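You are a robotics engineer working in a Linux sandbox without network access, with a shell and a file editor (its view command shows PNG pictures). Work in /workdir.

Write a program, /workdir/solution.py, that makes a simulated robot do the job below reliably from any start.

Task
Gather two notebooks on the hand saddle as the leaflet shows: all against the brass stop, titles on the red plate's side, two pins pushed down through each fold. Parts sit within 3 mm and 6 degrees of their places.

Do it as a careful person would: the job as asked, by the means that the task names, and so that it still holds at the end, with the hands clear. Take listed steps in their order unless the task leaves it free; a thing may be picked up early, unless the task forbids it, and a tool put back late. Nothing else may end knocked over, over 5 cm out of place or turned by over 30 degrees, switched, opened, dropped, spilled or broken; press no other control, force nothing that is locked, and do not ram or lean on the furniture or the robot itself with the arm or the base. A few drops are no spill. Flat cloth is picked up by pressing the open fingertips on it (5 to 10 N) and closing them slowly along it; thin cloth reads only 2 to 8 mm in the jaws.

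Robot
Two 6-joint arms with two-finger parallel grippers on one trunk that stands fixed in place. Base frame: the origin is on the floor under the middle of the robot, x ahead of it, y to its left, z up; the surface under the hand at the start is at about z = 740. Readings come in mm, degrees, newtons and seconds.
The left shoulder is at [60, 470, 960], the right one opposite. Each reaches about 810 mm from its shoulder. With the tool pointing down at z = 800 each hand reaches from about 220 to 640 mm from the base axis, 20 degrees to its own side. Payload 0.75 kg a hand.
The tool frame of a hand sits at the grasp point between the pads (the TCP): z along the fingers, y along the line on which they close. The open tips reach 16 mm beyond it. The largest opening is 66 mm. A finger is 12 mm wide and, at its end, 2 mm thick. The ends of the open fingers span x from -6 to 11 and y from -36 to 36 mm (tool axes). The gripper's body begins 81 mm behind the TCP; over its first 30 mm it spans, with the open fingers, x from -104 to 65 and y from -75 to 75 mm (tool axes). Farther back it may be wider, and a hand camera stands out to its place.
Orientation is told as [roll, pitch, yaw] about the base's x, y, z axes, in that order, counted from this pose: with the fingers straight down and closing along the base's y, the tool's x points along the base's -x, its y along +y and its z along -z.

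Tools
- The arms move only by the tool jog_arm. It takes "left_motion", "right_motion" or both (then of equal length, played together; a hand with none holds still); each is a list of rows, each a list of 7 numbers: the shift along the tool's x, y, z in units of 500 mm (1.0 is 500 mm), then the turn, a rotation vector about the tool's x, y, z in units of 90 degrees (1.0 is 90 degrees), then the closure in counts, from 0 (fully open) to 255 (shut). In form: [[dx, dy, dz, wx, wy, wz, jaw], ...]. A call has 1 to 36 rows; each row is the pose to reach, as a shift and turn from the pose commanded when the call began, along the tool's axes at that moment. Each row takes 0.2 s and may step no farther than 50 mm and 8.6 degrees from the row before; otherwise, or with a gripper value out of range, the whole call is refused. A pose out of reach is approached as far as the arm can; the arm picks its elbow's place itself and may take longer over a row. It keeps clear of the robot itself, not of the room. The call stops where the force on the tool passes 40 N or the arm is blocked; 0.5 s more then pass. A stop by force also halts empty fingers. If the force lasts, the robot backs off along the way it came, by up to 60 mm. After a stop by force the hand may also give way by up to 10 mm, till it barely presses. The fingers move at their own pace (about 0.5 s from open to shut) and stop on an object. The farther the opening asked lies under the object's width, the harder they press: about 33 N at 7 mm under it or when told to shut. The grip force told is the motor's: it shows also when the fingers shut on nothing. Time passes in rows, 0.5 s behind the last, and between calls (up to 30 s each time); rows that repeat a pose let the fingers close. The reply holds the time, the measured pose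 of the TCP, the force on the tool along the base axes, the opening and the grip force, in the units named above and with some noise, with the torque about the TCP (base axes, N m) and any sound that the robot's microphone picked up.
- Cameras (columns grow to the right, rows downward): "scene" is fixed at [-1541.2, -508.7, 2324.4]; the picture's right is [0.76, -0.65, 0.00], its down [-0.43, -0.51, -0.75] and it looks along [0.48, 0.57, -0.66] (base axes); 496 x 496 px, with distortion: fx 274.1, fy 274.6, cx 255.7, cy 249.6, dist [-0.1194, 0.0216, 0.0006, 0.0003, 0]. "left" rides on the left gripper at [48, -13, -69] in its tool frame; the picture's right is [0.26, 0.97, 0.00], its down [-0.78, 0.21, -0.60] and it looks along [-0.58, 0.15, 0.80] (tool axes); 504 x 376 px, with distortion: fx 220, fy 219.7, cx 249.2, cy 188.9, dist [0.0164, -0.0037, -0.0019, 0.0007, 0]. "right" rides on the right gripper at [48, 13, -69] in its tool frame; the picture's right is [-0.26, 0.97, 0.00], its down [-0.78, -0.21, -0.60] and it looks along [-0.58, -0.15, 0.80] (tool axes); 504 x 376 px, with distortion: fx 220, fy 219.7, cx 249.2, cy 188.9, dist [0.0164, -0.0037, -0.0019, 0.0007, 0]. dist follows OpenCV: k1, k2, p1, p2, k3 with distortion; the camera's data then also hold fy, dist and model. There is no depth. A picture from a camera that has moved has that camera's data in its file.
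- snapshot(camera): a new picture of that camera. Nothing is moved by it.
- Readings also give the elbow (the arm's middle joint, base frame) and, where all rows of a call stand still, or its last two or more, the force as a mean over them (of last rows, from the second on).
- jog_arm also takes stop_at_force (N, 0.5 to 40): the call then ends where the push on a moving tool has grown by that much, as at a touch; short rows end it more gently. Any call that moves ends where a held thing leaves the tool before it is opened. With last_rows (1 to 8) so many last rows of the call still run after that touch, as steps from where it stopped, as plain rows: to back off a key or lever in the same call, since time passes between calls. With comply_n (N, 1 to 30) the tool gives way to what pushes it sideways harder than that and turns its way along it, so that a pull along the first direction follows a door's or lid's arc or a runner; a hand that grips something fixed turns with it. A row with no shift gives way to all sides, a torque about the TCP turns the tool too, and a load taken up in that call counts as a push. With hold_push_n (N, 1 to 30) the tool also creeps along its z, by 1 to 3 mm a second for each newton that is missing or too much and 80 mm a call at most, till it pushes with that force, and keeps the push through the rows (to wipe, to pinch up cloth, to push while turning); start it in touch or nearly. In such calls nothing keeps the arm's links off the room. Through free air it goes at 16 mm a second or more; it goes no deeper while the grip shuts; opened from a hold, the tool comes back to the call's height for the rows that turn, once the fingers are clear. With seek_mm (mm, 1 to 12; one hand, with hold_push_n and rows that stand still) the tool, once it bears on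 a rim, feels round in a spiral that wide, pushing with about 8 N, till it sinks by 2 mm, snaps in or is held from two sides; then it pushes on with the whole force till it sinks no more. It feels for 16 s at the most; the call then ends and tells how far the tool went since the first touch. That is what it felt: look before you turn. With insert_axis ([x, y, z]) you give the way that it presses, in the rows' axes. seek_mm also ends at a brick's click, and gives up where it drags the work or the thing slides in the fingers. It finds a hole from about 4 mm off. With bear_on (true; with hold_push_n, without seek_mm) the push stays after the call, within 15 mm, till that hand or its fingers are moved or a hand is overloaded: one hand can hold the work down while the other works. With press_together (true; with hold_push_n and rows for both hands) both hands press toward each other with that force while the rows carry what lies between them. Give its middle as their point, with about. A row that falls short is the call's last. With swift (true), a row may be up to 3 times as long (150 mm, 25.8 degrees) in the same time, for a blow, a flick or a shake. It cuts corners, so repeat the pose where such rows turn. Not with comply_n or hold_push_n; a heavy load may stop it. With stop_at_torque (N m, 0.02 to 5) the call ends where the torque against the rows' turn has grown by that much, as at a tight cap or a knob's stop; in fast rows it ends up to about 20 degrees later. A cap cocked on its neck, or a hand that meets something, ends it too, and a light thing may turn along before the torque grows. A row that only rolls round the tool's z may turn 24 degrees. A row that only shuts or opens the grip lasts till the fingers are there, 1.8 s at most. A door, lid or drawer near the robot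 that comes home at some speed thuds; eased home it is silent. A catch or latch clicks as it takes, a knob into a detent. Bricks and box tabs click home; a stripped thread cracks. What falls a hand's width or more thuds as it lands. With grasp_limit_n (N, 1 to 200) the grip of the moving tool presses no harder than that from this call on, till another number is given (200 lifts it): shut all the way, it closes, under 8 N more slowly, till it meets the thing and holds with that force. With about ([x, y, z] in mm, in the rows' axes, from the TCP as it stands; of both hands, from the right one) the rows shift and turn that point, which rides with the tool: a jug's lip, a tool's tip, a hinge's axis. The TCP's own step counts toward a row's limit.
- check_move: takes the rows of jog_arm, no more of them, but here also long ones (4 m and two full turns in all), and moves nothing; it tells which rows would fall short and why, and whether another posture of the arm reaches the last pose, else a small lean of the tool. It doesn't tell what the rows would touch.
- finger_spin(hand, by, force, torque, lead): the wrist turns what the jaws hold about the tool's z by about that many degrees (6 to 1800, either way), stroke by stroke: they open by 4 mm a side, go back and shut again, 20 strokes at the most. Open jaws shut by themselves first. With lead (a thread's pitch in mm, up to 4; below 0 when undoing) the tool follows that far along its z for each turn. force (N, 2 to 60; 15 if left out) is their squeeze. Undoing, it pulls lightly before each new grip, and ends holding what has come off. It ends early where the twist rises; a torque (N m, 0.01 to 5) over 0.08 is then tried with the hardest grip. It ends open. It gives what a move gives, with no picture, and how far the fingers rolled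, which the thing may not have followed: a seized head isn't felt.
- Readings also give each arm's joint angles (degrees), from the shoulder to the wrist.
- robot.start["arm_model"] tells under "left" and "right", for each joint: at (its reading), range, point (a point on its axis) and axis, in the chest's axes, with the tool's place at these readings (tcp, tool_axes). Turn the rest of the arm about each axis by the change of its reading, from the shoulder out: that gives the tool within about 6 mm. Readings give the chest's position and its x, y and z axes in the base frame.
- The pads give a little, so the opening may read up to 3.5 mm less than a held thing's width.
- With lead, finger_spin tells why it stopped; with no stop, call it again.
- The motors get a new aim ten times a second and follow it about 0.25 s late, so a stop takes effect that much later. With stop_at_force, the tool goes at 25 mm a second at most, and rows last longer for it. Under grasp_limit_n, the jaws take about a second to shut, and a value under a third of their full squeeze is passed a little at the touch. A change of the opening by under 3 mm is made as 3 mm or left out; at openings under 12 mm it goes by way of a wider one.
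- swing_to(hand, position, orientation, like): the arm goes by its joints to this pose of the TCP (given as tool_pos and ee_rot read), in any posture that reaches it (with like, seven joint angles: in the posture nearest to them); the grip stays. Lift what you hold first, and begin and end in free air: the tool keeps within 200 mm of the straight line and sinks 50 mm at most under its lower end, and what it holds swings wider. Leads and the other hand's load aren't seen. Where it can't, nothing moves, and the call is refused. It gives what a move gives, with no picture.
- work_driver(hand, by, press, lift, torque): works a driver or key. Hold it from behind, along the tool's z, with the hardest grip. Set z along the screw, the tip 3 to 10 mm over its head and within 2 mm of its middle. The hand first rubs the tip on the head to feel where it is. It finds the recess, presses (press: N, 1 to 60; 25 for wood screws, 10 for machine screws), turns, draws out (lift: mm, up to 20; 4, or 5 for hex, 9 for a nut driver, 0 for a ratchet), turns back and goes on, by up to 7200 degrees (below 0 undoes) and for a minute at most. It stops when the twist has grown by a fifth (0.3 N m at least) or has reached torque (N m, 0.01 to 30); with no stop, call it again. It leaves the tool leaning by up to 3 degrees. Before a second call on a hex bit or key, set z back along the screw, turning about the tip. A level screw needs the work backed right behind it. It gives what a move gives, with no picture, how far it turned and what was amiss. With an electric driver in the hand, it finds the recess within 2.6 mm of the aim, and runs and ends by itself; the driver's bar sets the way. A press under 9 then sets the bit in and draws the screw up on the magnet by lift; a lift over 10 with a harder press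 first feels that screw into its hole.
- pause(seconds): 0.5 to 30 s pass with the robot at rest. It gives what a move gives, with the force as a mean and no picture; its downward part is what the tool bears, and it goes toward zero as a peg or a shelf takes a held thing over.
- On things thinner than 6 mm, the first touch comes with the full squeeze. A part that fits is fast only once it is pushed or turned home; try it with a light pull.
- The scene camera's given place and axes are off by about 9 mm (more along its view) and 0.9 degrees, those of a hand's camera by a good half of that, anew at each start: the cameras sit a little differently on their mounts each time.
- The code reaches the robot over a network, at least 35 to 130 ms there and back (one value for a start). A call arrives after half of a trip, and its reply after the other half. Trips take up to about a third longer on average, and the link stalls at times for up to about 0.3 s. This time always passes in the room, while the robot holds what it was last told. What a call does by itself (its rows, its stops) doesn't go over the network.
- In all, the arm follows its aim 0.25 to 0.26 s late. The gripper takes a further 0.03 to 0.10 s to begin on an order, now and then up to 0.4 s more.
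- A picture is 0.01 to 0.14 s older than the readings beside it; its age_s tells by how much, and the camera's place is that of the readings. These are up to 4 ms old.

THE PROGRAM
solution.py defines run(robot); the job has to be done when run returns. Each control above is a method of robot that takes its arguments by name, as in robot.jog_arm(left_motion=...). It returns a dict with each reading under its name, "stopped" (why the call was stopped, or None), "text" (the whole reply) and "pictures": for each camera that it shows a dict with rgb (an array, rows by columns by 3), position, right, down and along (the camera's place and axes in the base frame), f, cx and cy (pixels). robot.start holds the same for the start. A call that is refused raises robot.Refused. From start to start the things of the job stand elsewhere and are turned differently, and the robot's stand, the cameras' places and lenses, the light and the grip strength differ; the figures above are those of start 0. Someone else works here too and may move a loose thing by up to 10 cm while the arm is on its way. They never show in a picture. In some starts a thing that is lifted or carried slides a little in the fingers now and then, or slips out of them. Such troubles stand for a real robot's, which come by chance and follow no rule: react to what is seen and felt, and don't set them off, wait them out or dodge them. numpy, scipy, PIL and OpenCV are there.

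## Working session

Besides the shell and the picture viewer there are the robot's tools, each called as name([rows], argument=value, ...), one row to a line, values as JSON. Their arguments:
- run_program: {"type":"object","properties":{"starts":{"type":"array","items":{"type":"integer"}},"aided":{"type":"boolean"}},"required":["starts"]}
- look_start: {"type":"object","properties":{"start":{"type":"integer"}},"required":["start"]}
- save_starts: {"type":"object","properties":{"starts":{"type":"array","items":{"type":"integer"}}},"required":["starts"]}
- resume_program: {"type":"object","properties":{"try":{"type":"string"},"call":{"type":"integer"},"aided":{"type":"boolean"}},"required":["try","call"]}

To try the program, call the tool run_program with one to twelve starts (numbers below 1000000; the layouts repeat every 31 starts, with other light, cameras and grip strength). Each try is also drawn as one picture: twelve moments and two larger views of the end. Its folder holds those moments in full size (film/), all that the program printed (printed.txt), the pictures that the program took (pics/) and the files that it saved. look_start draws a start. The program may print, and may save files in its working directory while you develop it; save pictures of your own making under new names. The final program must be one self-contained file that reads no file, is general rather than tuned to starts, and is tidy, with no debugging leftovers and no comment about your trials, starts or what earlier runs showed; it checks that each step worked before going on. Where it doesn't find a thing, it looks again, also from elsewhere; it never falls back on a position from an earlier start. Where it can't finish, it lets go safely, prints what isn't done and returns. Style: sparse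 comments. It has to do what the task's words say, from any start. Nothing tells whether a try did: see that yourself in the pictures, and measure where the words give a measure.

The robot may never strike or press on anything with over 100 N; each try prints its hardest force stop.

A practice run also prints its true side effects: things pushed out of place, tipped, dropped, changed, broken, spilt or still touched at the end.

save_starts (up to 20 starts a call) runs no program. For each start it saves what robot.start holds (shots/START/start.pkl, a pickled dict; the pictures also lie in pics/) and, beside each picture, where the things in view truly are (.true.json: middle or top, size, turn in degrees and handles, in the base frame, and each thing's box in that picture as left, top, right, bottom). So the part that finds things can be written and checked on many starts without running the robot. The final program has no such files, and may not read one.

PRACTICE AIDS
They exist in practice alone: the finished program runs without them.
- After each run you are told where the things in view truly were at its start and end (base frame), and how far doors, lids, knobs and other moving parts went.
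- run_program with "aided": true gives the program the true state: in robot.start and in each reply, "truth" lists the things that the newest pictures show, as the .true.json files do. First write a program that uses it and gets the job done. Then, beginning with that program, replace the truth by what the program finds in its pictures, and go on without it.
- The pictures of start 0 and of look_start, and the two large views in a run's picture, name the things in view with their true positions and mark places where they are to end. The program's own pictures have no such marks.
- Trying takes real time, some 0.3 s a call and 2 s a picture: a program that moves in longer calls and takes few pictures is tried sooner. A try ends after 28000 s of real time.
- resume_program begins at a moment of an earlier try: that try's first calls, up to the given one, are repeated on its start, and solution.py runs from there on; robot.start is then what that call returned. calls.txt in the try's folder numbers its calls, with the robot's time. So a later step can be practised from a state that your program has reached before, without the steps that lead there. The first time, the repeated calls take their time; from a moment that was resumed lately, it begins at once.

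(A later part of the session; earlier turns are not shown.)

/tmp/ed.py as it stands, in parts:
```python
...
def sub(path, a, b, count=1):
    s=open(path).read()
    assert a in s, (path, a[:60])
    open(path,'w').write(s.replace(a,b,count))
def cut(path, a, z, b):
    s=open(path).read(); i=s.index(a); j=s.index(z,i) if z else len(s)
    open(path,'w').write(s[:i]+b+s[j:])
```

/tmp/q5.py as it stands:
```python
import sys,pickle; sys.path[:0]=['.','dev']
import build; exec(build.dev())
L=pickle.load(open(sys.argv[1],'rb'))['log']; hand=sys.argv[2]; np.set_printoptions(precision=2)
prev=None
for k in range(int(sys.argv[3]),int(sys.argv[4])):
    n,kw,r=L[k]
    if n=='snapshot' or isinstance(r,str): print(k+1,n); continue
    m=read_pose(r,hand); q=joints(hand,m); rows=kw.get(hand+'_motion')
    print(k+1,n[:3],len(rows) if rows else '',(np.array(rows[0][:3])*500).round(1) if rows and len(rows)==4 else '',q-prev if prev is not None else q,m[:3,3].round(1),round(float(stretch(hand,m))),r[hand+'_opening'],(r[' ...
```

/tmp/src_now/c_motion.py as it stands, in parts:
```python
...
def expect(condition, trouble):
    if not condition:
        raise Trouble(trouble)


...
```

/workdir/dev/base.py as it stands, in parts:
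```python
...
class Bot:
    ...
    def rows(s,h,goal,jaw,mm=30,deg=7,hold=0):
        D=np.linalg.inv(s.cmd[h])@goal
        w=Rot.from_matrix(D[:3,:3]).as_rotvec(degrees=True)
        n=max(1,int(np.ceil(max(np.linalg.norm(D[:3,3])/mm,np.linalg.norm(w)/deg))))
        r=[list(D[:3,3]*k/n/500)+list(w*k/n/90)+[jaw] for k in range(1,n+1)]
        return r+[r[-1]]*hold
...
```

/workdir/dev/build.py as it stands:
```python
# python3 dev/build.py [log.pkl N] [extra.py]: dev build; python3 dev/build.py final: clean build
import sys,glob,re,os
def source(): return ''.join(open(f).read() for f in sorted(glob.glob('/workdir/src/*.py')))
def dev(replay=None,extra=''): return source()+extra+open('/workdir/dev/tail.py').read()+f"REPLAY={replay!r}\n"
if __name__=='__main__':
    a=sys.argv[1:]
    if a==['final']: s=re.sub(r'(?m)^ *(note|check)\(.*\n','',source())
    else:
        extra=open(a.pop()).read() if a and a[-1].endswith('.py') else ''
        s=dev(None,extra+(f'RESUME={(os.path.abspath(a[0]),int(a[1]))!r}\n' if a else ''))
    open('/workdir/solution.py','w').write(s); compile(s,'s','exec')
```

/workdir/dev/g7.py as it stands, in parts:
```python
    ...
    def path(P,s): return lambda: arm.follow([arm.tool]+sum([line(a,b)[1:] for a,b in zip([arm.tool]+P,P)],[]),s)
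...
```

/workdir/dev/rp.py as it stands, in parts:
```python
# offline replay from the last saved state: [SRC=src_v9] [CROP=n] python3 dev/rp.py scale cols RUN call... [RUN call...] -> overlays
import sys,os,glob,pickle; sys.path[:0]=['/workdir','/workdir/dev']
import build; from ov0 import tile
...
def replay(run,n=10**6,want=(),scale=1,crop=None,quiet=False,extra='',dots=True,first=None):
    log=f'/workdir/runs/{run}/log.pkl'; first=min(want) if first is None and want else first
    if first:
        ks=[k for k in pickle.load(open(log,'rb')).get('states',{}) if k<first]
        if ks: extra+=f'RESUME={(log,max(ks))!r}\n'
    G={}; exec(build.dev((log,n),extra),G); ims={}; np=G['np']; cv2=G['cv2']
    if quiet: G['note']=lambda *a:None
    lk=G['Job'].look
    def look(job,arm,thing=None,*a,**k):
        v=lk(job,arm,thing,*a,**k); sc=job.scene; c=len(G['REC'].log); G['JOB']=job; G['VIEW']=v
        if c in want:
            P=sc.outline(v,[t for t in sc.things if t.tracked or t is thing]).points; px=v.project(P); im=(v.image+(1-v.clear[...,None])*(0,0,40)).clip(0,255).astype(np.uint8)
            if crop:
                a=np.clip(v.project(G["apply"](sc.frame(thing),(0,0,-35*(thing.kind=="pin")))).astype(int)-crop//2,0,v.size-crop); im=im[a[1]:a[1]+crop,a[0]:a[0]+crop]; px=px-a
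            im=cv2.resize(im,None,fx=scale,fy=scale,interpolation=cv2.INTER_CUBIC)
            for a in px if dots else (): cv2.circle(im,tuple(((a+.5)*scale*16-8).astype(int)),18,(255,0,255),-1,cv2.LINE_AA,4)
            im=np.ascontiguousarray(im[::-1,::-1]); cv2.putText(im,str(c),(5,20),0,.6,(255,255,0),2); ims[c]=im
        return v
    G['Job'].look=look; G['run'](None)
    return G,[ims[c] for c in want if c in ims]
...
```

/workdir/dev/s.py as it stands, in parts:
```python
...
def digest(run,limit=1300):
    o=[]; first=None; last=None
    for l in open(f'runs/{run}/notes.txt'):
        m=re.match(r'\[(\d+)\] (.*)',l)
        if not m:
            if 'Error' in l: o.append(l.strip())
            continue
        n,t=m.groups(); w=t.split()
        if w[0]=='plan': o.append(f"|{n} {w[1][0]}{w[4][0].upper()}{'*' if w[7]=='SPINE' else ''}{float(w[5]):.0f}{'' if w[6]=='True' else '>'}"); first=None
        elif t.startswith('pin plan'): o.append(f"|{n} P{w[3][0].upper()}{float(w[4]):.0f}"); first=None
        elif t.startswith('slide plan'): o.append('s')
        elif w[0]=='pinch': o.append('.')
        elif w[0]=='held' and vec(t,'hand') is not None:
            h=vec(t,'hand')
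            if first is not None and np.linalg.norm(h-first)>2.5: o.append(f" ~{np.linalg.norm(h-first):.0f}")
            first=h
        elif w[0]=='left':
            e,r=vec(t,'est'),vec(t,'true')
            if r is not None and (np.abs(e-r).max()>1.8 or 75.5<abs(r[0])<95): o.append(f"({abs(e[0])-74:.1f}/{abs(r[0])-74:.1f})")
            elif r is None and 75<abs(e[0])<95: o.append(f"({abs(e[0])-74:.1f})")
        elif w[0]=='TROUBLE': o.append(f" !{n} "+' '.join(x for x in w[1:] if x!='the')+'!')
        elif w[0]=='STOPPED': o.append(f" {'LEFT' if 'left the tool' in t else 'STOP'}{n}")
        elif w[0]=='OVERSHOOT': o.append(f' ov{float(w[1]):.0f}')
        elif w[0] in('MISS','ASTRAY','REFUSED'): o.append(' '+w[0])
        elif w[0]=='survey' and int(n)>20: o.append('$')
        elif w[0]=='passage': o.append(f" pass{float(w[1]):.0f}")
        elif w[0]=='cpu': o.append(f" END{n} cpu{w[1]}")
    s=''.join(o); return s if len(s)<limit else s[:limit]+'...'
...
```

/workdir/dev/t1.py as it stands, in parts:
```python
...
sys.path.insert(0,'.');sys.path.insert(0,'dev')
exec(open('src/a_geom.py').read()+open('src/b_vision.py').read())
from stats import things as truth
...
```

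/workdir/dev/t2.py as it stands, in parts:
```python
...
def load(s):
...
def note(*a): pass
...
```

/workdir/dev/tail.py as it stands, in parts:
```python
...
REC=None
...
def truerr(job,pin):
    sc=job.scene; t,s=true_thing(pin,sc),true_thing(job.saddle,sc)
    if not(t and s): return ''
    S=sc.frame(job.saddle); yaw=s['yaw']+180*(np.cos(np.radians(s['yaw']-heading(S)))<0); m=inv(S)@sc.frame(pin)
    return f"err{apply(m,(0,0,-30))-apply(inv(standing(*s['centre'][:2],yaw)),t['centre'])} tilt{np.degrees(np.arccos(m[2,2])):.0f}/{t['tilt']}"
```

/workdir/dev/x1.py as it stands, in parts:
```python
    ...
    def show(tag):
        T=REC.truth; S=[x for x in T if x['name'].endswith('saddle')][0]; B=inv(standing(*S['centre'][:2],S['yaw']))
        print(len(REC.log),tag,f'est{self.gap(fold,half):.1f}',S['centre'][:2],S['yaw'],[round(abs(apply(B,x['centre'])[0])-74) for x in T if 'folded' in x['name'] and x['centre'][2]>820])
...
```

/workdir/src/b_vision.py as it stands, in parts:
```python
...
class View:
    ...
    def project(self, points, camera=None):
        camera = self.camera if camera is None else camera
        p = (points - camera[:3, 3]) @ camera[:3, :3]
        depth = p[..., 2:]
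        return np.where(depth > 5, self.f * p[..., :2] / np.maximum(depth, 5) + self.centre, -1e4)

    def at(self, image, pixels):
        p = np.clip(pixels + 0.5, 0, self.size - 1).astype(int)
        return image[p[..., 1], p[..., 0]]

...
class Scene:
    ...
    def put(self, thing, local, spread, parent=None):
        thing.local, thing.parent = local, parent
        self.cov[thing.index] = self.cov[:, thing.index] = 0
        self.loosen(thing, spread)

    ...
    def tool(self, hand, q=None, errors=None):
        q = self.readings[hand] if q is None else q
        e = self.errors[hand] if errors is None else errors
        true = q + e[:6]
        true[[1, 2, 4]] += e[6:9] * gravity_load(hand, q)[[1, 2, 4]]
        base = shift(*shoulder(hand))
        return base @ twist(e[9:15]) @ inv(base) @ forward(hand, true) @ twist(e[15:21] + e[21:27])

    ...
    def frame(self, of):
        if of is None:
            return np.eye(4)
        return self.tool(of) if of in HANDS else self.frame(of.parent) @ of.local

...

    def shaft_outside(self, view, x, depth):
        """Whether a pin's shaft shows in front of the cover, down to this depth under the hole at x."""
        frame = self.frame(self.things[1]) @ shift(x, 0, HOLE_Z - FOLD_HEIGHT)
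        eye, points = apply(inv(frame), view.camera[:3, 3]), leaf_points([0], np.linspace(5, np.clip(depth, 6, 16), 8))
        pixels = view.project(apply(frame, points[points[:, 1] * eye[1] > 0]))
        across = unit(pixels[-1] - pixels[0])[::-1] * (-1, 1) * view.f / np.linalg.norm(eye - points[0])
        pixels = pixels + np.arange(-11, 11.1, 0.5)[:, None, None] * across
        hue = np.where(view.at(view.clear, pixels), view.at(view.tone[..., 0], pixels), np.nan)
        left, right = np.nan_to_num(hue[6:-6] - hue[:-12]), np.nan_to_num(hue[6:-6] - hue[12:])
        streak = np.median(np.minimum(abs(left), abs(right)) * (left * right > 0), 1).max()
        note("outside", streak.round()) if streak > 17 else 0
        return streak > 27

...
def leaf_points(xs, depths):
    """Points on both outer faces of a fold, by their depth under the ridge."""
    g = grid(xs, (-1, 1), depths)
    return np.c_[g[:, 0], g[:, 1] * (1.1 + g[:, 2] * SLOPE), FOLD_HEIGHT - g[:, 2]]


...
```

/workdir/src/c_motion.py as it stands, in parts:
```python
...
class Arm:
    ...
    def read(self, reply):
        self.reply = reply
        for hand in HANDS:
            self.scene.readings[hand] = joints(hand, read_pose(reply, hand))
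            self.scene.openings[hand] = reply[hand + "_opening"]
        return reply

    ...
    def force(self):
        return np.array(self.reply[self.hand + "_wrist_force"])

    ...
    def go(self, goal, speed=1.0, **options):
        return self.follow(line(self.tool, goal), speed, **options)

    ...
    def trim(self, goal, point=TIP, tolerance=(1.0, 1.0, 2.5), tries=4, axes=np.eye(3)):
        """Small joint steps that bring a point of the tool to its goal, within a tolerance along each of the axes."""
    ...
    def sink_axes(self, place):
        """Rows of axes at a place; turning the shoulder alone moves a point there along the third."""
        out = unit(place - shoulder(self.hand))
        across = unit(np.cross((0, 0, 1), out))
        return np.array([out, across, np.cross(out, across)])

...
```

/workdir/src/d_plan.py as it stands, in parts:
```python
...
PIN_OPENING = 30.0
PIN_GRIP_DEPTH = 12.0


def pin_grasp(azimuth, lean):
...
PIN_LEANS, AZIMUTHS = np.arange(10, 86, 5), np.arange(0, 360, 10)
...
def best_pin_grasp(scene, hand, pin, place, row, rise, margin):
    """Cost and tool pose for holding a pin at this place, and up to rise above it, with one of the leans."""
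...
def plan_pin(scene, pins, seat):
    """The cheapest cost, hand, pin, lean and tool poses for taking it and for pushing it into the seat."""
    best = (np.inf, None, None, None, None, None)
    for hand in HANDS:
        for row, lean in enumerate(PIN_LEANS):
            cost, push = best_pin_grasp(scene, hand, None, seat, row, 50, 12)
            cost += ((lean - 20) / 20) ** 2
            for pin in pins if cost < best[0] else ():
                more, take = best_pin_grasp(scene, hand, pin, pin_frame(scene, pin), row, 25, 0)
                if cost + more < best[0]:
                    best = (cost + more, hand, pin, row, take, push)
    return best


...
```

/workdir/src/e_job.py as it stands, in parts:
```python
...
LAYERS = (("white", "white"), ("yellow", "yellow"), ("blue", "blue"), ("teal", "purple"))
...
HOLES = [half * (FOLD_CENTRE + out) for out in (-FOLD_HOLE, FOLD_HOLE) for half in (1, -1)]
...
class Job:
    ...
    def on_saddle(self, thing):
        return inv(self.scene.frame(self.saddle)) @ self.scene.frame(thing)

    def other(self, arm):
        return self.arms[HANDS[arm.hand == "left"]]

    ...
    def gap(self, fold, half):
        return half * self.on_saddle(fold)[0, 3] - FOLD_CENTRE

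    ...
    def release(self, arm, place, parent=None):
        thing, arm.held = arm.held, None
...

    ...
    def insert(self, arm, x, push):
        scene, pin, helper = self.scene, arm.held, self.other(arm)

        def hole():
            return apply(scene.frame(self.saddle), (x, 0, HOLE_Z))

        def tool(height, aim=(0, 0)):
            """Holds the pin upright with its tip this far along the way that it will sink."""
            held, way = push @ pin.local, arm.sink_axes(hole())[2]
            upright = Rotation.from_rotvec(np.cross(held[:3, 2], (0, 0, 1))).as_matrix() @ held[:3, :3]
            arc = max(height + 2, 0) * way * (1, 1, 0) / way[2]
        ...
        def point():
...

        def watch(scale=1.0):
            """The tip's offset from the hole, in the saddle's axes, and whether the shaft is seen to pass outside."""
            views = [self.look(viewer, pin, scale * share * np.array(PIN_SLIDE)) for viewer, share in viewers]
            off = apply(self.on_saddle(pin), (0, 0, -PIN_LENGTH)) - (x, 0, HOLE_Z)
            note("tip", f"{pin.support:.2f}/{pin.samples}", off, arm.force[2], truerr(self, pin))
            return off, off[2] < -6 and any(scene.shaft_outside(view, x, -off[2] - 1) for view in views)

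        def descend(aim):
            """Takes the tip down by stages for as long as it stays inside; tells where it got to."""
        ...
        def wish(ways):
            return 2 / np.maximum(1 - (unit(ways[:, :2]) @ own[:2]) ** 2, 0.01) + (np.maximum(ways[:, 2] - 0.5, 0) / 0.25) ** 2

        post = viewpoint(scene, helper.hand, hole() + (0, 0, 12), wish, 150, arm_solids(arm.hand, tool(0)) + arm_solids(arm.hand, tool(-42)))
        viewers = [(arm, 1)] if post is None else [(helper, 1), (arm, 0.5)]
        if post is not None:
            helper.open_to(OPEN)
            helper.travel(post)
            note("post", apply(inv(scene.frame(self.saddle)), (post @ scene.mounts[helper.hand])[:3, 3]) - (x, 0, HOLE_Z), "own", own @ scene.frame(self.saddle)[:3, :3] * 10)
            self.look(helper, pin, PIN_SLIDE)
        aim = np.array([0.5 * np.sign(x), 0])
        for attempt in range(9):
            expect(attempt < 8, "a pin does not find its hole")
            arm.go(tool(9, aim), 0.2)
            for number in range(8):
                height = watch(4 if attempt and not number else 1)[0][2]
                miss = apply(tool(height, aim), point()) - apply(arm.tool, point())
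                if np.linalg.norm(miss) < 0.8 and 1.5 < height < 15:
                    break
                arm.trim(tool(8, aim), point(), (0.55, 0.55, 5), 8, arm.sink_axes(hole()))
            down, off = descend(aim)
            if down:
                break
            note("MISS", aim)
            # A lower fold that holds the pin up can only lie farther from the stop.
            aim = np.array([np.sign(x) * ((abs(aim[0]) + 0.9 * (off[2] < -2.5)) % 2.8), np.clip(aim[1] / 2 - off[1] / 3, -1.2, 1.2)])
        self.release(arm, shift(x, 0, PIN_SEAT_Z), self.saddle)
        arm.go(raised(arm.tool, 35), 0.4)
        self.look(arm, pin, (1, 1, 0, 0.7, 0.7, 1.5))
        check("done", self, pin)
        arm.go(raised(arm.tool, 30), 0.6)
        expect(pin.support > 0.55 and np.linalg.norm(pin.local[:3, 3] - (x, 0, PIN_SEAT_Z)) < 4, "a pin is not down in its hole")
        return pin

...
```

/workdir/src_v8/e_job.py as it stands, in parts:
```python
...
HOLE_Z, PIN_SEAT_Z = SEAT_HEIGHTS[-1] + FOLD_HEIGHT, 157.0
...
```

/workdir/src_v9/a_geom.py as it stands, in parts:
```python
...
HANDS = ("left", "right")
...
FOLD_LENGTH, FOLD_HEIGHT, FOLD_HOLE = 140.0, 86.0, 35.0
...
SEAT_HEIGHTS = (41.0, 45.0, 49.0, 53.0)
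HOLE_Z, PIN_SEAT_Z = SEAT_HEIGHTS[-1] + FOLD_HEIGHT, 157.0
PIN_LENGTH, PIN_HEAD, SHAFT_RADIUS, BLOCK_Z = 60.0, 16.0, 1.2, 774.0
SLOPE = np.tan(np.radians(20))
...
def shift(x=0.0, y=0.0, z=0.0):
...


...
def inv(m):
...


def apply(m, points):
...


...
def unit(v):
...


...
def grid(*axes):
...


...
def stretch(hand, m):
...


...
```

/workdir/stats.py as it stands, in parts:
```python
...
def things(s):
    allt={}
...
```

View /tmp/a.png

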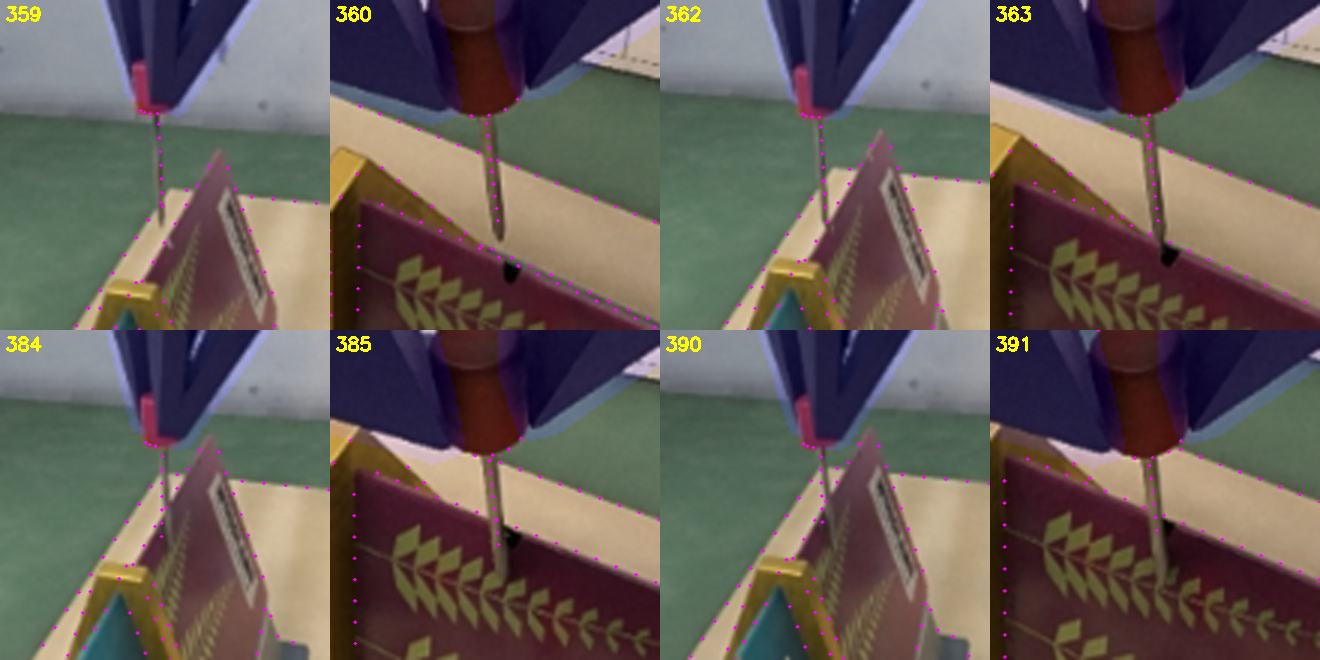

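```bash
cd /workdir; export OMP_NUM_THREADS=1; cat > dev/h1.py <<'EOF'
# hole offset as seen in the pictures during insertion: python3 dev/h1.py RUN...
import sys,os,re,pickle; sys.path[:0]=['/workdir','/workdir/dev']
import rp
EXTRA='''
_look=Job.look
STRIPS=[]
def look2(job,arm,thing=None,*a,**k):
    v=_look(job,arm,thing,*a,**k); sc=job.scene
    if thing is not None and thing.kind=="pin" and thing.parent in HANDS:
        x=job.holes[0]; off=apply(job.on_saddle(thing),(0,0,-PIN_LENGTH))-(x,0,HOLE_Z)
        if np.abs(off[:2]).max()<10 and 3<off[2]<40:
            F=sc.frame(job.saddle)@shift(x,0,HOLE_Z-FOLD_HEIGHT); eye=apply(inv(F),v.camera[:3,3])
            xs=np.arange(-8,8.1,.25); ds=np.arange(-2,7.1,.25)
            g=grid(ds,xs); P=np.c_[g[:,1],np.sign(eye[1])*(1.1+g[:,0]*SLOPE),FOLD_HEIGHT-g[:,0]]
            px=v.project(apply(F,P)).astype(np.float32).reshape(len(ds),len(xs),2)
            im=cv2.remap(v.image,px[...,0],px[...,1],cv2.INTER_CUBIC)
            cov=job.stacks[int(np.sign(x))][-1]
            STRIPS.append((len(REC.log),x,arm.hand==thing.parent,eye-(0,0,FOLD_HEIGHT),im,job.gap(cov,np.sign(x)),off))
    return v
Job.look=look2
'''
out={}
for run in sys.argv[1:]:
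    L=pickle.load(open(f'runs/{run}/log.pkl','rb'))
    ks=[int(m) for m in re.findall(r'\[(\d+)\] pin plan',open(f'runs/{run}/notes.txt').read())]
    if not ks: continue
    G,_=rp.replay(run,10**6,(),quiet=True,extra=EXTRA,first=min(k for k in L['states'] if k>=ks[0]-30 and len(L['states'][k]['stacks'][1])+len(L['states'][k]['stacks'][-1])==8)+1)
    out[run]=G['STRIPS']; print(run,len(G['STRIPS']))
pickle.dump(out,open('/tmp/strips.pkl','wb'))
EOF
time SRC=src_v9 python3 dev/h1.py 042_start46 042_start55 042_start59 042_start63 042_start71 2>&1 | tail
```

```text
042_start46 30
042_start55 26
042_start59 88
042_start63 42
042_start71 108
real	2m9.395s
user	2m8.550s
sys	0m1.634s
```

```bash
cd /workdir; cat > /tmp/h2.py <<'EOF'
import pickle,numpy as np,cv2
D=pickle.load(open('/tmp/strips.pkl','rb')); rows=[]
for run,S in D.items():
    for x in (39,-39,109,-109):
        T=[s for s in S if abs(s[1]-x)<1]
        own=[s for s in T if s[2]]; hel=[s for s in T if not s[2]]
        if not own: continue
        pick=[own[k] for k in np.linspace(0,len(own)-1,4).astype(int)]+[hel[k] for k in np.linspace(0,len(hel)-1,2).astype(int)]
        row=[]
        for s in pick:
            im=cv2.resize(np.clip(s[4]*1.4,0,255).astype(np.uint8),None,fx=2,fy=2); im[:,65]=im[:,65]//2+(0,127,0); im[:,-2:]=255
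            cv2.putText(im,f"{s[0]} g{s[5]:.1f}",(1,70),0,.35,(255,255,255),1); row.append(im)
        lab=np.zeros((74,130,3),np.uint8); cv2.putText(lab,f"{run[-2:]} x{x} n{len(own)}",(1,20),0,.45,(255,255,0),1); cv2.putText(lab,str(own[-1][3].round().astype(int)),(1,40),0,.4,(255,255,0),1); cv2.putText(lab,str(hel[-1][3].round().astype(int)),(1,60),0,.4,(255,255,0),1)
        rows.append(np.hstack([lab]+row)[:72])
cv2.imwrite('/tmp/a.png',np.vstack(rows)[...,::-1])
EOF
python3 /tmp/h2.py
```

```text
(no output)
```

View /tmp/a.png

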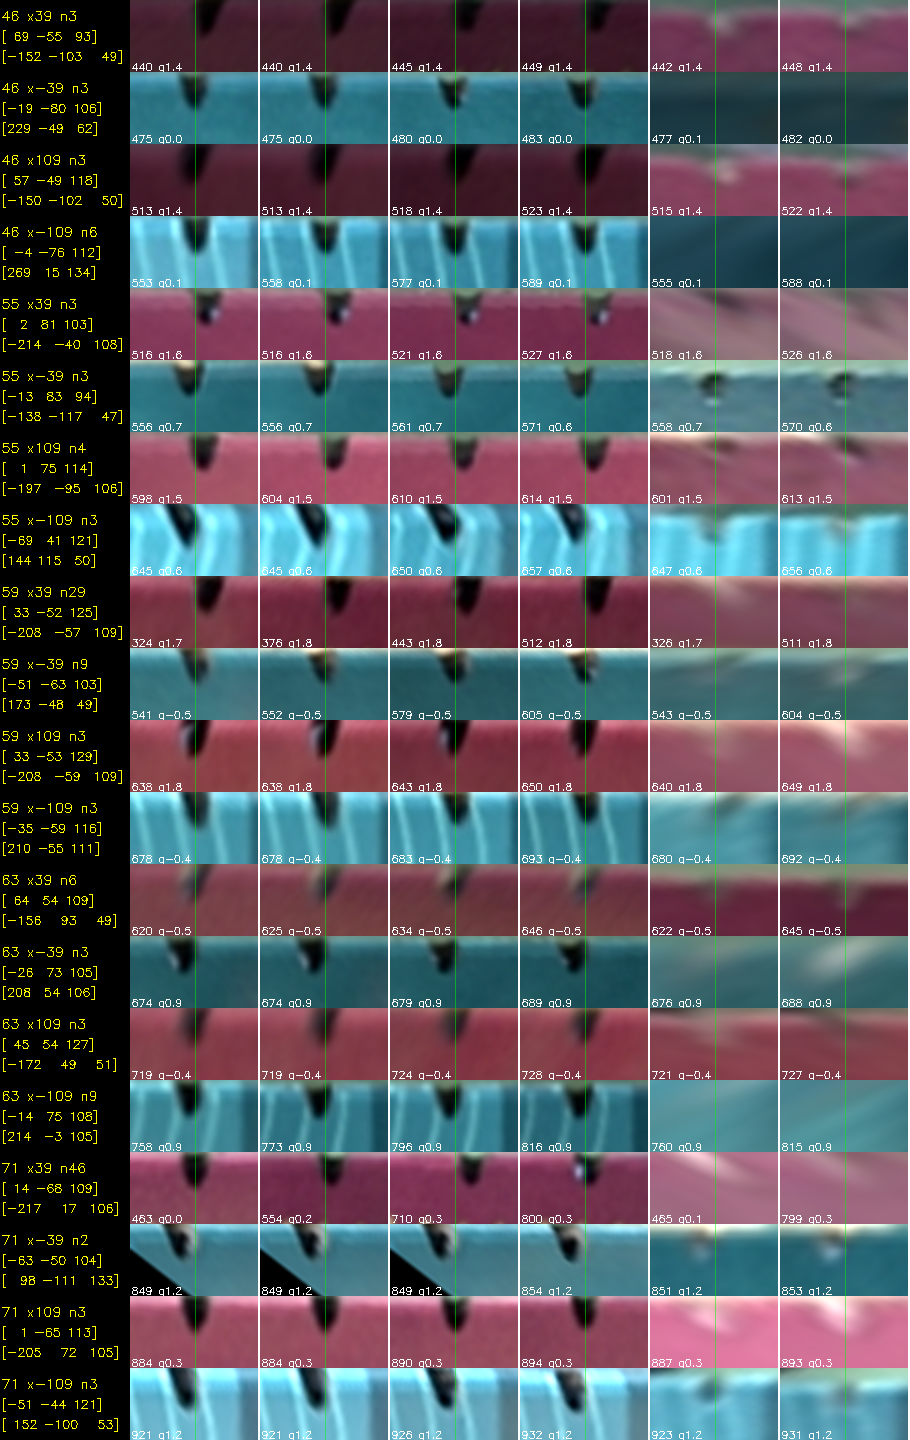

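```bash
cd /workdir; export OMP_NUM_THREADS=1; SRC=src_v9 CROP=110 python3 dev/rp.py 3 4 042_start71 472 473 475 476 490 491 493 494 520 521 523 524 2>&1 | tail -3; python3 /tmp/q5.py runs/042_start71/log.pkl right 464 495
```

```text
465 snapshot
466 jog 6  [39.63 47.25 38.08  1.43 69.68 -1.02] [553.10 -55.60 963.30] 589 11.8 
467 snapshot
468 snapshot
469 jog 4 [ 7.10 -1.60 11.90] [ 0.02  0.11 -0.86 -0.01  0.66  0.04] [553.20 -55.30 966.90] 590 11.8 
470 jog 4 [ 7.90 -2.40 11.50] [-0.16  0.71 -0.31  0.11  0.80 -0.07] [552.80 -57.40 959.80] 591 11.8 
471 jog 4 [-0.60  2.20 -0.60] [ 0.08 -0.03 -0.18  0.03  0.01  0.16] [552.50 -56.30 961.30] 591 11.8 
472 snapshot
473 snapshot
474 jog 2  [-0.20  2.81 -1.89 -0.01  0.48  0.01] [556.50 -56.00 941.50] 593 11.8 
475 snapshot
476 snapshot
477 jog 7  [ 0.31 -6.57  9.26  0.11 -6.59 -0.02] [550.30 -56.50 963.10] 581 11.8 
478 snapshot
479 snapshot
480 jog 4 [10.90 -3.50 11.40] [-0.27 -0.01 -0.17  0.49  1.69 -0.30] [547.50 -60.60 961.80] 581 11.8 
481 jog 4 [-2.30 -2.60 -2.20] [-0.11 -0.06 -0.06  0.14 -0.68  0.10] [549.80 -59.70 963.90] 581 11.8 
482 jog 4 [3.40 0.10 1.90] [ 0.00  0.11 -0.33  0.04  0.52 -0.09] [549.20 -60.00 964.10] 582 11.8 
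483 jog 4 [0.60 0.00 1.50] [ 0.01 -0.05  0.11 -0.05 -0.27  0.11] [549.60 -59.70 964.30] 582 11.8 
484 jog 4 [ 3.30 -0.00  1.80] [-0.00  0.03  0.56 -0.00  0.01 -0.00] [548.30 -60.80 960.20] 581 11.8 
485 jog 4 [-1.70  0.00 -1.20] [-0.01 -0.10  0.06  0.01 -0.35 -0.03] [549.10 -60.30 961.50] 581 11.8 
486 jog 4 [ 1.20 -0.10 -0.00] [ 0.01  0.05 -0.07 -0.01  0.12  0.02] [548.90 -60.30 961.20] 581 11.8 
487 snapshot
488 snapshot
489 jog 4 [ 0.60 -0.10 -0.80] [ 0.02 -0.04  0.11 -0.02  0.33  0.04] [547.70 -61.00 960.40] 581 11.8 
490 snapshot
491 snapshot
492 jog 2  [-0.00  1.45  0.16  0.11 -0.02 -0.05] [547.00 -61.20 943.20] 581 11.8 
493 snapshot
494 snapshot
495 jog 7  [ -0.17   3.94 -10.86  -0.24   7.72  -0.07] [553.30 -59.10 960.20] 594 11.8 
```

View /tmp/a.png

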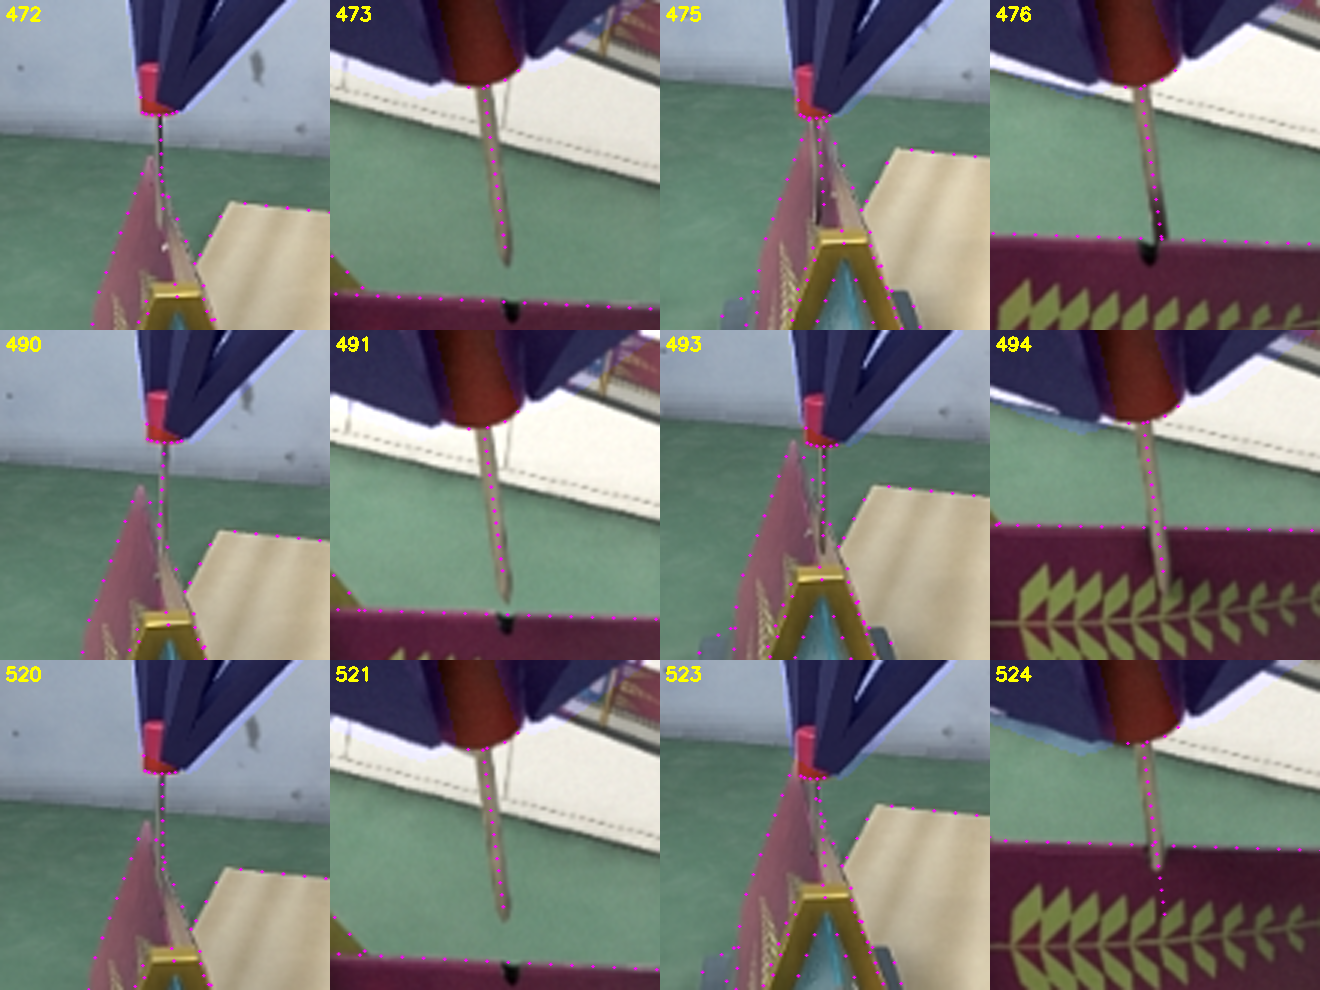

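```bash
cd /workdir; cat > /tmp/h3.py <<'EOF'
import pickle,numpy as np
from scipy.ndimage import gaussian_filter1d
D=pickle.load(open('/tmp/strips.pkl','rb')); xs=np.arange(-8,8.1,.25)
for run,S in D.items():
    for x in (39,-39,109,-109):
        own=[s for s in S if abs(s[1]-x)<1 and s[2]]; o=[]
        for s in own[:: max(len(own)//7,1)]:
            light=s[4][8:15:2].max(2).mean(0); dark=gaussian_filter1d(np.maximum(1-light/np.median(light),0),4)*(abs(xs)<4.6)
            o.append(f"{xs[dark.argmax()]:.1f}/{dark.max():.2f}")
        print(run[-2:],x,*o)
EOF
python3 /tmp/h3.py
```

```text
46 39 1.5/0.63 1.2/0.57 1.2/0.53
46 -39 0.0/0.57 -0.2/0.56 -0.2/0.60
46 109 -0.2/0.71 0.5/0.69 0.5/0.72
46 -109 0.2/0.62 0.0/0.63 0.0/0.65 0.0/0.66 0.0/0.66 0.0/0.65
55 39 1.2/0.49 1.2/0.41 1.2/0.32
55 -39 -0.8/0.55 -0.8/0.52 -0.5/0.51
55 109 1.0/0.63 1.2/0.58 1.0/0.58 1.0/0.60
55 -109 -1.0/0.72 -1.0/0.72 -1.2/0.58
59 39 1.5/0.67 1.8/0.66 1.5/0.71 1.5/0.67 1.5/0.65 1.5/0.66 1.5/0.68 1.2/0.70
59 -39 0.2/0.47 -0.2/0.50 -0.2/0.47 -0.2/0.46 -0.2/0.48 0.0/0.56 -0.2/0.45 -0.2/0.55 -0.2/0.46
59 109 0.0/0.61 0.0/0.56 -0.2/0.61
59 -109 0.2/0.56 0.2/0.54 0.2/0.50
63 39 0.0/0.37 0.2/0.37 0.2/0.33 0.0/0.41 0.5/0.34 0.2/0.31
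63 -39 -1.0/0.58 -1.0/0.59 -1.2/0.63
63 109 -0.2/0.50 0.0/0.42 0.0/0.47
63 -109 -0.5/0.64 -0.8/0.69 -0.8/0.67 -0.5/0.68 -0.8/0.67 -0.8/0.67 -0.8/0.71 -0.5/0.67 -0.5/0.69
71 39 0.0/0.68 0.5/0.55 0.5/0.60 0.5/0.70 1.0/0.58 2.0/0.58 1.2/0.33 0.5/0.54
71 -39 -2.0/0.53 -2.0/0.63
71 109 0.0/0.66 0.0/0.65 0.0/0.58
71 -109 -1.2/0.62 -1.2/0.62 -1.5/0.61
```

```bash
cd /workdir; cat > /tmp/e2.py <<'EOF'
import sys; sys.path.insert(0,'dev')
from ed import *
M='src/c_motion.py'; J='src/e_job.py'; V='src/b_vision.py'; P='src/d_plan.py'
cut(V,'    def shaft_outside(','        across = unit(','''    def near_flank(self, view, x, offsets, depths):
        """Pixels on the cover's side that faces the camera, by their way from the hole at x, and the scale there."""
        frame, points = self.frame(self.things[1]) @ shift(x, 0, HOLE_Z - FOLD_HEIGHT), leaf_points(offsets, depths)
        eye = apply(inv(frame), view.camera[:3, 3])
        return view.project(apply(frame, points[points[:, 1] * eye[1] > 0])), view.f / np.linalg.norm(eye - points[0])

    def notch(self, view, x):
        """How far along the ridge the cover's dark hole is seen from x; None if it does not show."""
        offsets = np.arange(-8, 8.1, 0.25)
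        pixels = self.near_flank(view, x, offsets, (0, 0.5, 1, 1.5))[0].astype(np.float32).reshape(len(offsets), -1, 2)
        light = cv2.remap(view.image.max(2), pixels[..., 0], pixels[..., 1], cv2.INTER_CUBIC).mean(1)
        dark = gaussian_filter1d(np.maximum(1 - light / max(np.median(light), 1), 0), 4) * (abs(offsets) < 4.6)
        return offsets[dark.argmax()] if dark.max() > 0.25 and view.at(view.clear, pixels[16:-16]).all() else None

    def shaft_outside(self, view, x, depth):
        """Whether a pin's shaft shows in front of the cover, down to this depth under the hole at x."""
        pixels, scale = self.near_flank(view, x, [0], np.linspace(5, np.clip(depth, 6, 16), 8))
''')
sub(V,"* (-1, 1) * view.f / np.linalg.norm(eye - points[0])\n        pixels = pixels +","* (-1, 1) * scale\n        pixels = pixels +")
sub(J,'''            note("tip", f"{pin.support:.2f}/{pin.samples}", off, arm.force[2], truerr(self, pin))
''','''            notches.append(scene.notch(views[-1], x) if off[2] > 3 else None)
            note("tip", f"{pin.support:.2f}/{pin.samples}", off, arm.force[2], notches[-1], truerr(self, pin))
''')
sub(J,'''        scene, pin, helper = self.scene, arm.held, self.other(arm)
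''','''        scene, pin, helper, notches = self.scene, arm.held, self.other(arm), [0.7 * np.sign(x)]
''')
sub(J,'''            return 2 / np.maximum(1 - (unit(ways[:, :2]) @ own[:2]) ** 2, 0.01) + (np.maximum(ways[:, 2] - 0.5, 0) / 0.25) ** 2
''','''            """Best is a low view across the own camera's, yet not right along the ridge."""
            beside = 4 * np.exp(-(ways @ scene.frame(self.saddle)[:3, 1] / 0.22) ** 2)
            return beside + 2 / np.maximum(1 - (unit(ways[:, :2]) @ own[:2]) ** 2, 0.01) + (np.maximum(ways[:, 2] - 0.5, 0) / 0.25) ** 2
''')
cut(J,"        aim = np.array([0.5 * np.sign(x), 0])","        self.release(arm, shift(x, 0, PIN_SEAT_Z), self.saddle)",'''        aim, aside, detours = np.zeros(2), 0.0, np.sign(x) * np.array([0.15, 1.0, -0.6, 1.8])
        for attempt in range(9):
            expect(attempt < 8, "a pin does not find its hole")
            arm.go(tool(9, aim), 0.2)
            for number in range(8):
                height = watch(4 if attempt and not number else 1)[0][2]
                aim = np.array([0.7 * np.mean([n for n in notches if n is not None][-2:]) + detours[0], aside])
                miss = apply(tool(height, aim), point()) - apply(arm.tool, point())
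                if np.linalg.norm(miss) < 0.8 and 1.5 < height < 13:
                    break
                arm.trim(tool(7, aim), point(), (0.55, 0.55, 4.5), 8, arm.sink_axes(hole()))
            down, off = descend(aim)
            if down:
                break
            note("MISS", aim)
            # A pin that has got into the cover's hole was held up by a lower fold.
            detours = np.roll(detours, -int(off[2] < -2.5 and abs(off[1]) < 2))
            aside = np.clip(0.7 * aside - off[1] / 5, -1.2, 1.2)
''')
sub(P,"best_pin_grasp(scene, hand, None, seat, row, 50, 12)","best_pin_grasp(scene, hand, None, seat, row, 50, PUSH_MARGIN)")
sub(P,"PIN_GRIP_DEPTH = 12.0\n","PIN_GRIP_DEPTH = 12.0\nPUSH_MARGIN = 24.0  # reach kept in hand for setting a pin upright\n")
EOF
python3 /tmp/e2.py && python3 dev/build.py && grep -n "50, 12" src/*.py; cat dev/pl.sh; cat dev/p1.py | head -60
```

```text
src/e_job.py:591:            push = best_pin_grasp(scene, arm.hand, arm.held, seats[self.holes[0]], self.pin_lean, 50, 12)[1]
#!/bin/bash
cd /workdir; A=(); B=(); i=0; L=("$@"); [ $# = 0 ] && L=($(seq 0 30))
for s in "${L[@]}"; do if ((i++%2)); then B+=($s); else A+=($s); fi; done
OMP_NUM_THREADS=1 python3 dev/t2.py ${A[@]} > /tmp/a.txt & OMP_NUM_THREADS=1 python3 dev/t2.py ${B[@]} > /tmp/b.txt; wait; sort -n /tmp/a.txt /tmp/b.txt | sed -E 's/ [a-z][LR][0-4](\(r8\))?( |$)/ .\2/g; s/ [a-z][LR][0-4](\(r8\))?( |$)/ .\2/g'

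_f=Job.fasten
def fasten(self,x):
    if x==-39: [self.park(a) for a in self.arms.values()]; self.look(self.arms['left']); TEST[0]=4
    _f(self,x)
Job.fasten=fasten
```

```bash
cd /workdir; cat dev/t2.py; time dev/pl.sh 1 5 6 14 17 18 23 9
```

```text
# planner on true layouts
import sys,time; sys.path[:0]=['.','dev']
import build; exec(build.dev())
from stats import things as truth
def load(s):
    sc=Scene(STOCK); th=list(truth(s))
    for t in sc.things:
        x=[x for x in th if x['name'].endswith(t.kind) and (t.kind in('board','saddle') or t.colour in x['name'])]
        if not x: continue
        x=x[0]; th.remove(x)
        t.local=standing(*x['centre'][:2],x['yaw'],812 if t.kind=='pin' else 752)
        if t.kind=='pin': t.block=t.local
        if t.kind in FOLDS and x['tilt']>5:
            B=sc.things[0].local; c=shift(*x['centre'])@turn(2,x['yaw']); foot=grid((-70,70),(-32,32),[0])
            def err(m):
                p=apply(m,foot); on=(np.abs(apply(inv(B),p)[:,:2])<(420,160)).all(1); return np.abs(p[:,2]-np.where(on,752,740)).sum()
            t.local=min([c@turn(2,a)@turn(0,x['tilt'])@turn(2,-a)@shift(z=-43) for a in range(0,360,10)],key=err)
    job=Job.__new__(Job); job.scene=sc; job.saddle=sc.things[1]; job.stacks={-1:[],1:[]}
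    return sc,job
def note(*a): pass
def transit(sc,fold,p,direct):
    if not direct and p.grasps is PINCHES and Planner(sc,fold).glide(sc.frame(fold),p): return 'g'
    start=raised(sc.frame(fold)@p.grasp,48); goal=raised(p.tool,752+47+HOVER-p.goal[2,3] if direct else 30)
    pts=np.concatenate([BODY,finger_points(2),apply(inv(p.goal)@p.tool,[(0,0,0)])*0,apply(inv(p.tool)@p.goal,FOLD_RIM)])
    other=HANDS[p.hand=='left']; ob=Obstacles(sc.solids([fold])+arm_solids(other,parking(other)))
    path=np.array(passage(p.hand,start,goal,pts,ob)); F=path@inv(p.tool)@p.goal
    tilt=np.degrees(np.arccos(min(F[:,2,2].min(),1))); h=F[:,2,3].max()-752; room=min(ob.distance(apply(m,pts)) for m in path)
    return (f"[t{tilt:.0f}]" if tilt>12 else '')+(f"[h{h:.0f}]" if h>190 else '')+(f"[r{room:.0f}]" if room<4 else '')+(f"[n{len(path)}]" if len(path)>75 else '')
if __name__=='__main__':
  for s in map(int,sys.argv[1:]) if sys.argv[1:] else range(31):
    t0=time.time(); sc,job=load(s); o=[]; S=sc.frame(job.saddle)
    for layer,colours in enumerate(LAYERS):
        lh=1 if S[1,0]>0 else -1
        for half in (lh,-lh)[::1 if layer%2 else -1]:
            folds=sorted([t for t in sc.things if t.colour==colours[half>0] and t.parent is None],key=lambda t:-t.local[1,3]*half*lh)
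            if len(folds)==2 and job.effort(folds,half)>22: folds=min(folds,folds[::-1],key=lambda order:job.effort(order,half))
            fold=folds[0]; txt=fold.colour[0]
            for _ in range(4):
                p,direct=job.route(fold,half)
                if not p.hand: txt+='FAIL'; break
                txt+=f"{p.hand[0].upper()}{'' if p.grasps is LEAVES else '*'}{p.cost:.0f}"+transit(sc,fold,p,direct)
                st=max(stretch(p.hand,sc.frame(fold)@p.grasp),stretch(p.hand,p.tool)); txt+=f"@{stretch(p.hand,sc.frame(fold)@p.grasp)-500:.0f}/{stretch(p.hand,p.tool)-500:.0f}" if st>588 else ''
                if direct:
                    m=inv(S)@p.goal; gap=abs(m[0,3])-74; roll=np.degrees(np.arcsin(m[1,2]))
                    if abs(roll)>1: txt+=f"(r{abs(roll):.0f})"
                    if gap>10:
                        seat=S@shift(half*74,0,SEAT_HEIGHTS[layer]); q=Planner(sc,fold).carry(S@shift(half*gap)@inv(S)@seat,[(0,seat)],PUSHES,WORST); txt+=f"s{q.cost:.0f}" if q.cost>4 else ''
                    break
                txt+=f">{np.linalg.norm((p.goal-fold.local)[:3,3]):.0f}/{abs((heading(p.goal)-heading(fold.local)+180)%360-180):.0f}>"; fold.local=p.goal
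            sc.put(fold,shift(half*74,0,SEAT_HEIGHTS[layer]),np.ones(6),job.saddle); o.append(txt); job.stacks[half].append(fold)
    print(s,' '.join(o),f"{time.time()-t0:.0f}s",flush=True)
1 . . yL*22g@96/61>48/20>L2 yR*7g>40/88>R4 . . pR3>148/24>L3 tL*6g>43/45>R3[n81] 119s
5 wR*18g>146/26>R14[t32](r32) . yL*11g@88/39>43/6>L2 yR*17g>17/60>R14[t32](r32) bR14[t32](r32) bL5 pR3>199/174>L2 tL16[n78]>319/76>R14[t32](r32) 168s
6 . . . yR5(r8) . . . . 4s
9 wR*5g>43/75>R2 . yL*5g>49/45>L2(r8) yR*8g>5/90>R5 . . tL2>125/10>L2 . 63s
14 wR*26>29/116>R4(r8) . yL*12g>38/45>L2(r8) yR*7g>4/45>R4(r8) . . . . 91s
17 . . yL*5g>81/86>L1 yR*5g>69/1>R2 . . . . 44s
18 wR9[t24](r24) . yL*5g>53/31>L2(r8) yR*11g>12/60>R9[t24](r24) bR9[t24](r24) . pR3>194/24>L2 tL11>394/32>R9[t24](r24) 103s
23 wR6 . yL*4g>36/15>L2 yR*5g>5/45>R2 . . tL5>130/24>L1 . 43s
real	7m5.847s
user	10m29.333s
sys	0m0.194s
```

```bash
cd /workdir; export OMP_NUM_THREADS=1; cat > dev/t7.py <<'EOF'
import sys; sys.path[:0]=['.','dev']
src=open('dev/t2.py').read().split("if __name__")[0]; exec(src)
for s in map(int,sys.argv[1:]):
    sc,job=load(s); S=sc.frame(job.saddle); o=[]
    for layer,colours in enumerate(LAYERS):
        for half in (-1,1):
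            f=[t for t in sc.things if t.colour==colours[half>0] and t.parent is None][0]; sc.put(f,shift(half*74,0,SEAT_HEIGHTS[layer]),np.ones(6),job.saddle)
    pins=[t for t in sc.things if t.kind=='pin']
    for x in HOLES:
        c,hand,pin,row,take,push=plan_pin(sc,pins,S@shift(x,0,PIN_SEAT_Z))
        if not hand: o.append('FAIL'); continue
        o.append(f"{hand[0]}{c:.0f}/l{PIN_LEANS[row]}/{stretch(hand,take):.0f}/{stretch(hand,push):.0f}"); pins.remove(pin); sc.put(pin,shift(x,0,PIN_SEAT_Z),np.ones(6),job.saddle)
    print(s,*o,flush=True)
EOF
time (python3 dev/t7.py $(seq 0 2 30) > /tmp/a.txt & python3 dev/t7.py $(seq 1 2 30) > /tmp/b.txt; wait); sort -n /tmp/a.txt /tmp/b.txt
```

```text
0 r0/l30/467/544 l0/l25/466/542 r0/l20/529/536 l0/l20/511/516
1 l1/l30/457/546 r1/l35/439/548 l0/l20/477/527 r0/l30/435/538
2 r1/l40/430/545 l0/l25/407/524 r0/l30/484/538 l0/l20/453/497
3 r0/l20/458/539 l1/l35/471/541 r0/l20/486/495 l0/l25/532/531
4 r0/l20/485/512 r0/l25/424/538 r0/l20/513/478 l0/l25/505/543
5 l0/l30/440/531 l3/l45/400/551 l0/l20/434/508 r3/l55/443/549
6 r3/l55/410/545 l1/l40/412/542 r1/l40/481/534 l1/l35/455/536
7 r1/l30/438/547 l0/l25/407/536 r0/l20/543/536 l0/l20/497/514
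8 r2/l45/469/546 l0/l30/452/543 r1/l35/500/534 l0/l25/460/522
9 r1/l35/432/536 l1/l35/456/538 r0/l30/427/534 l0/l20/490/532
10 r1/l35/460/543 l1/l35/458/544 r0/l25/497/535 l0/l25/490/538
11 l1/l35/371/537 r2/l45/413/536 l0/l30/452/535 r0/l30/519/527
12 l1/l35/403/541 l0/l20/402/532 r0/l30/491/528 l0/l20/434/491
13 l0/l20/438/539 r0/l30/490/538 l0/l20/481/486 r0/l20/481/537
14 l3/l50/346/542 l1/l40/422/533 l4/l55/372/553 FAIL
15 r1/l40/431/542 l0/l30/430/542 r0/l25/483/534 l0/l25/431/541
16 r0/l30/463/530 l0/l25/459/541 r0/l20/522/519 l0/l20/507/517
17 l4/l50/357/549 l1/l35/442/538 r2/l45/449/549 l0/l25/456/535
18 l1/l35/432/534 r2/l50/415/538 l0/l20/439/527 r2/l45/463/541
19 l0/l20/409/499 l0/l25/433/541 l0/l20/441/455 r0/l30/476/531
20 r0/l30/468/531 l0/l25/456/541 r0/l20/526/521 l0/l20/505/517
21 r0/l30/452/528 l1/l35/465/545 r0/l20/473/520 l0/l25/487/539
22 l1/l30/438/541 l0/l20/396/527 r0/l30/470/534 l0/l20/429/486
23 l3/l45/367/538 l0/l30/443/531 r1/l40/532/544 FAIL
24 l0/l30/450/534 l1/l35/426/545 l0/l25/424/541 r0/l30/466/527
25 r1/l35/465/549 l0/l20/414/537 r0/l25/465/539 l0/l20/444/494
26 l2/l40/442/549 r0/l30/441/536 l1/l35/487/532 r0/l20/518/524
27 r1/l40/490/536 l0/l25/426/528 r0/l25/512/538 l0/l20/441/510
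28 r0/l25/408/532 l0/l30/429/541 r0/l20/498/507 l0/l20/533/531
29 r1/l35/446/533 l0/l30/456/529 r0/l25/485/526 l0/l20/477/520
30 r1/l35/450/532 l0/l30/451/534 r0/l25/493/522 l0/l20/475/529
real	0m6.662s
user	0m12.405s
sys	0m0.172s
```

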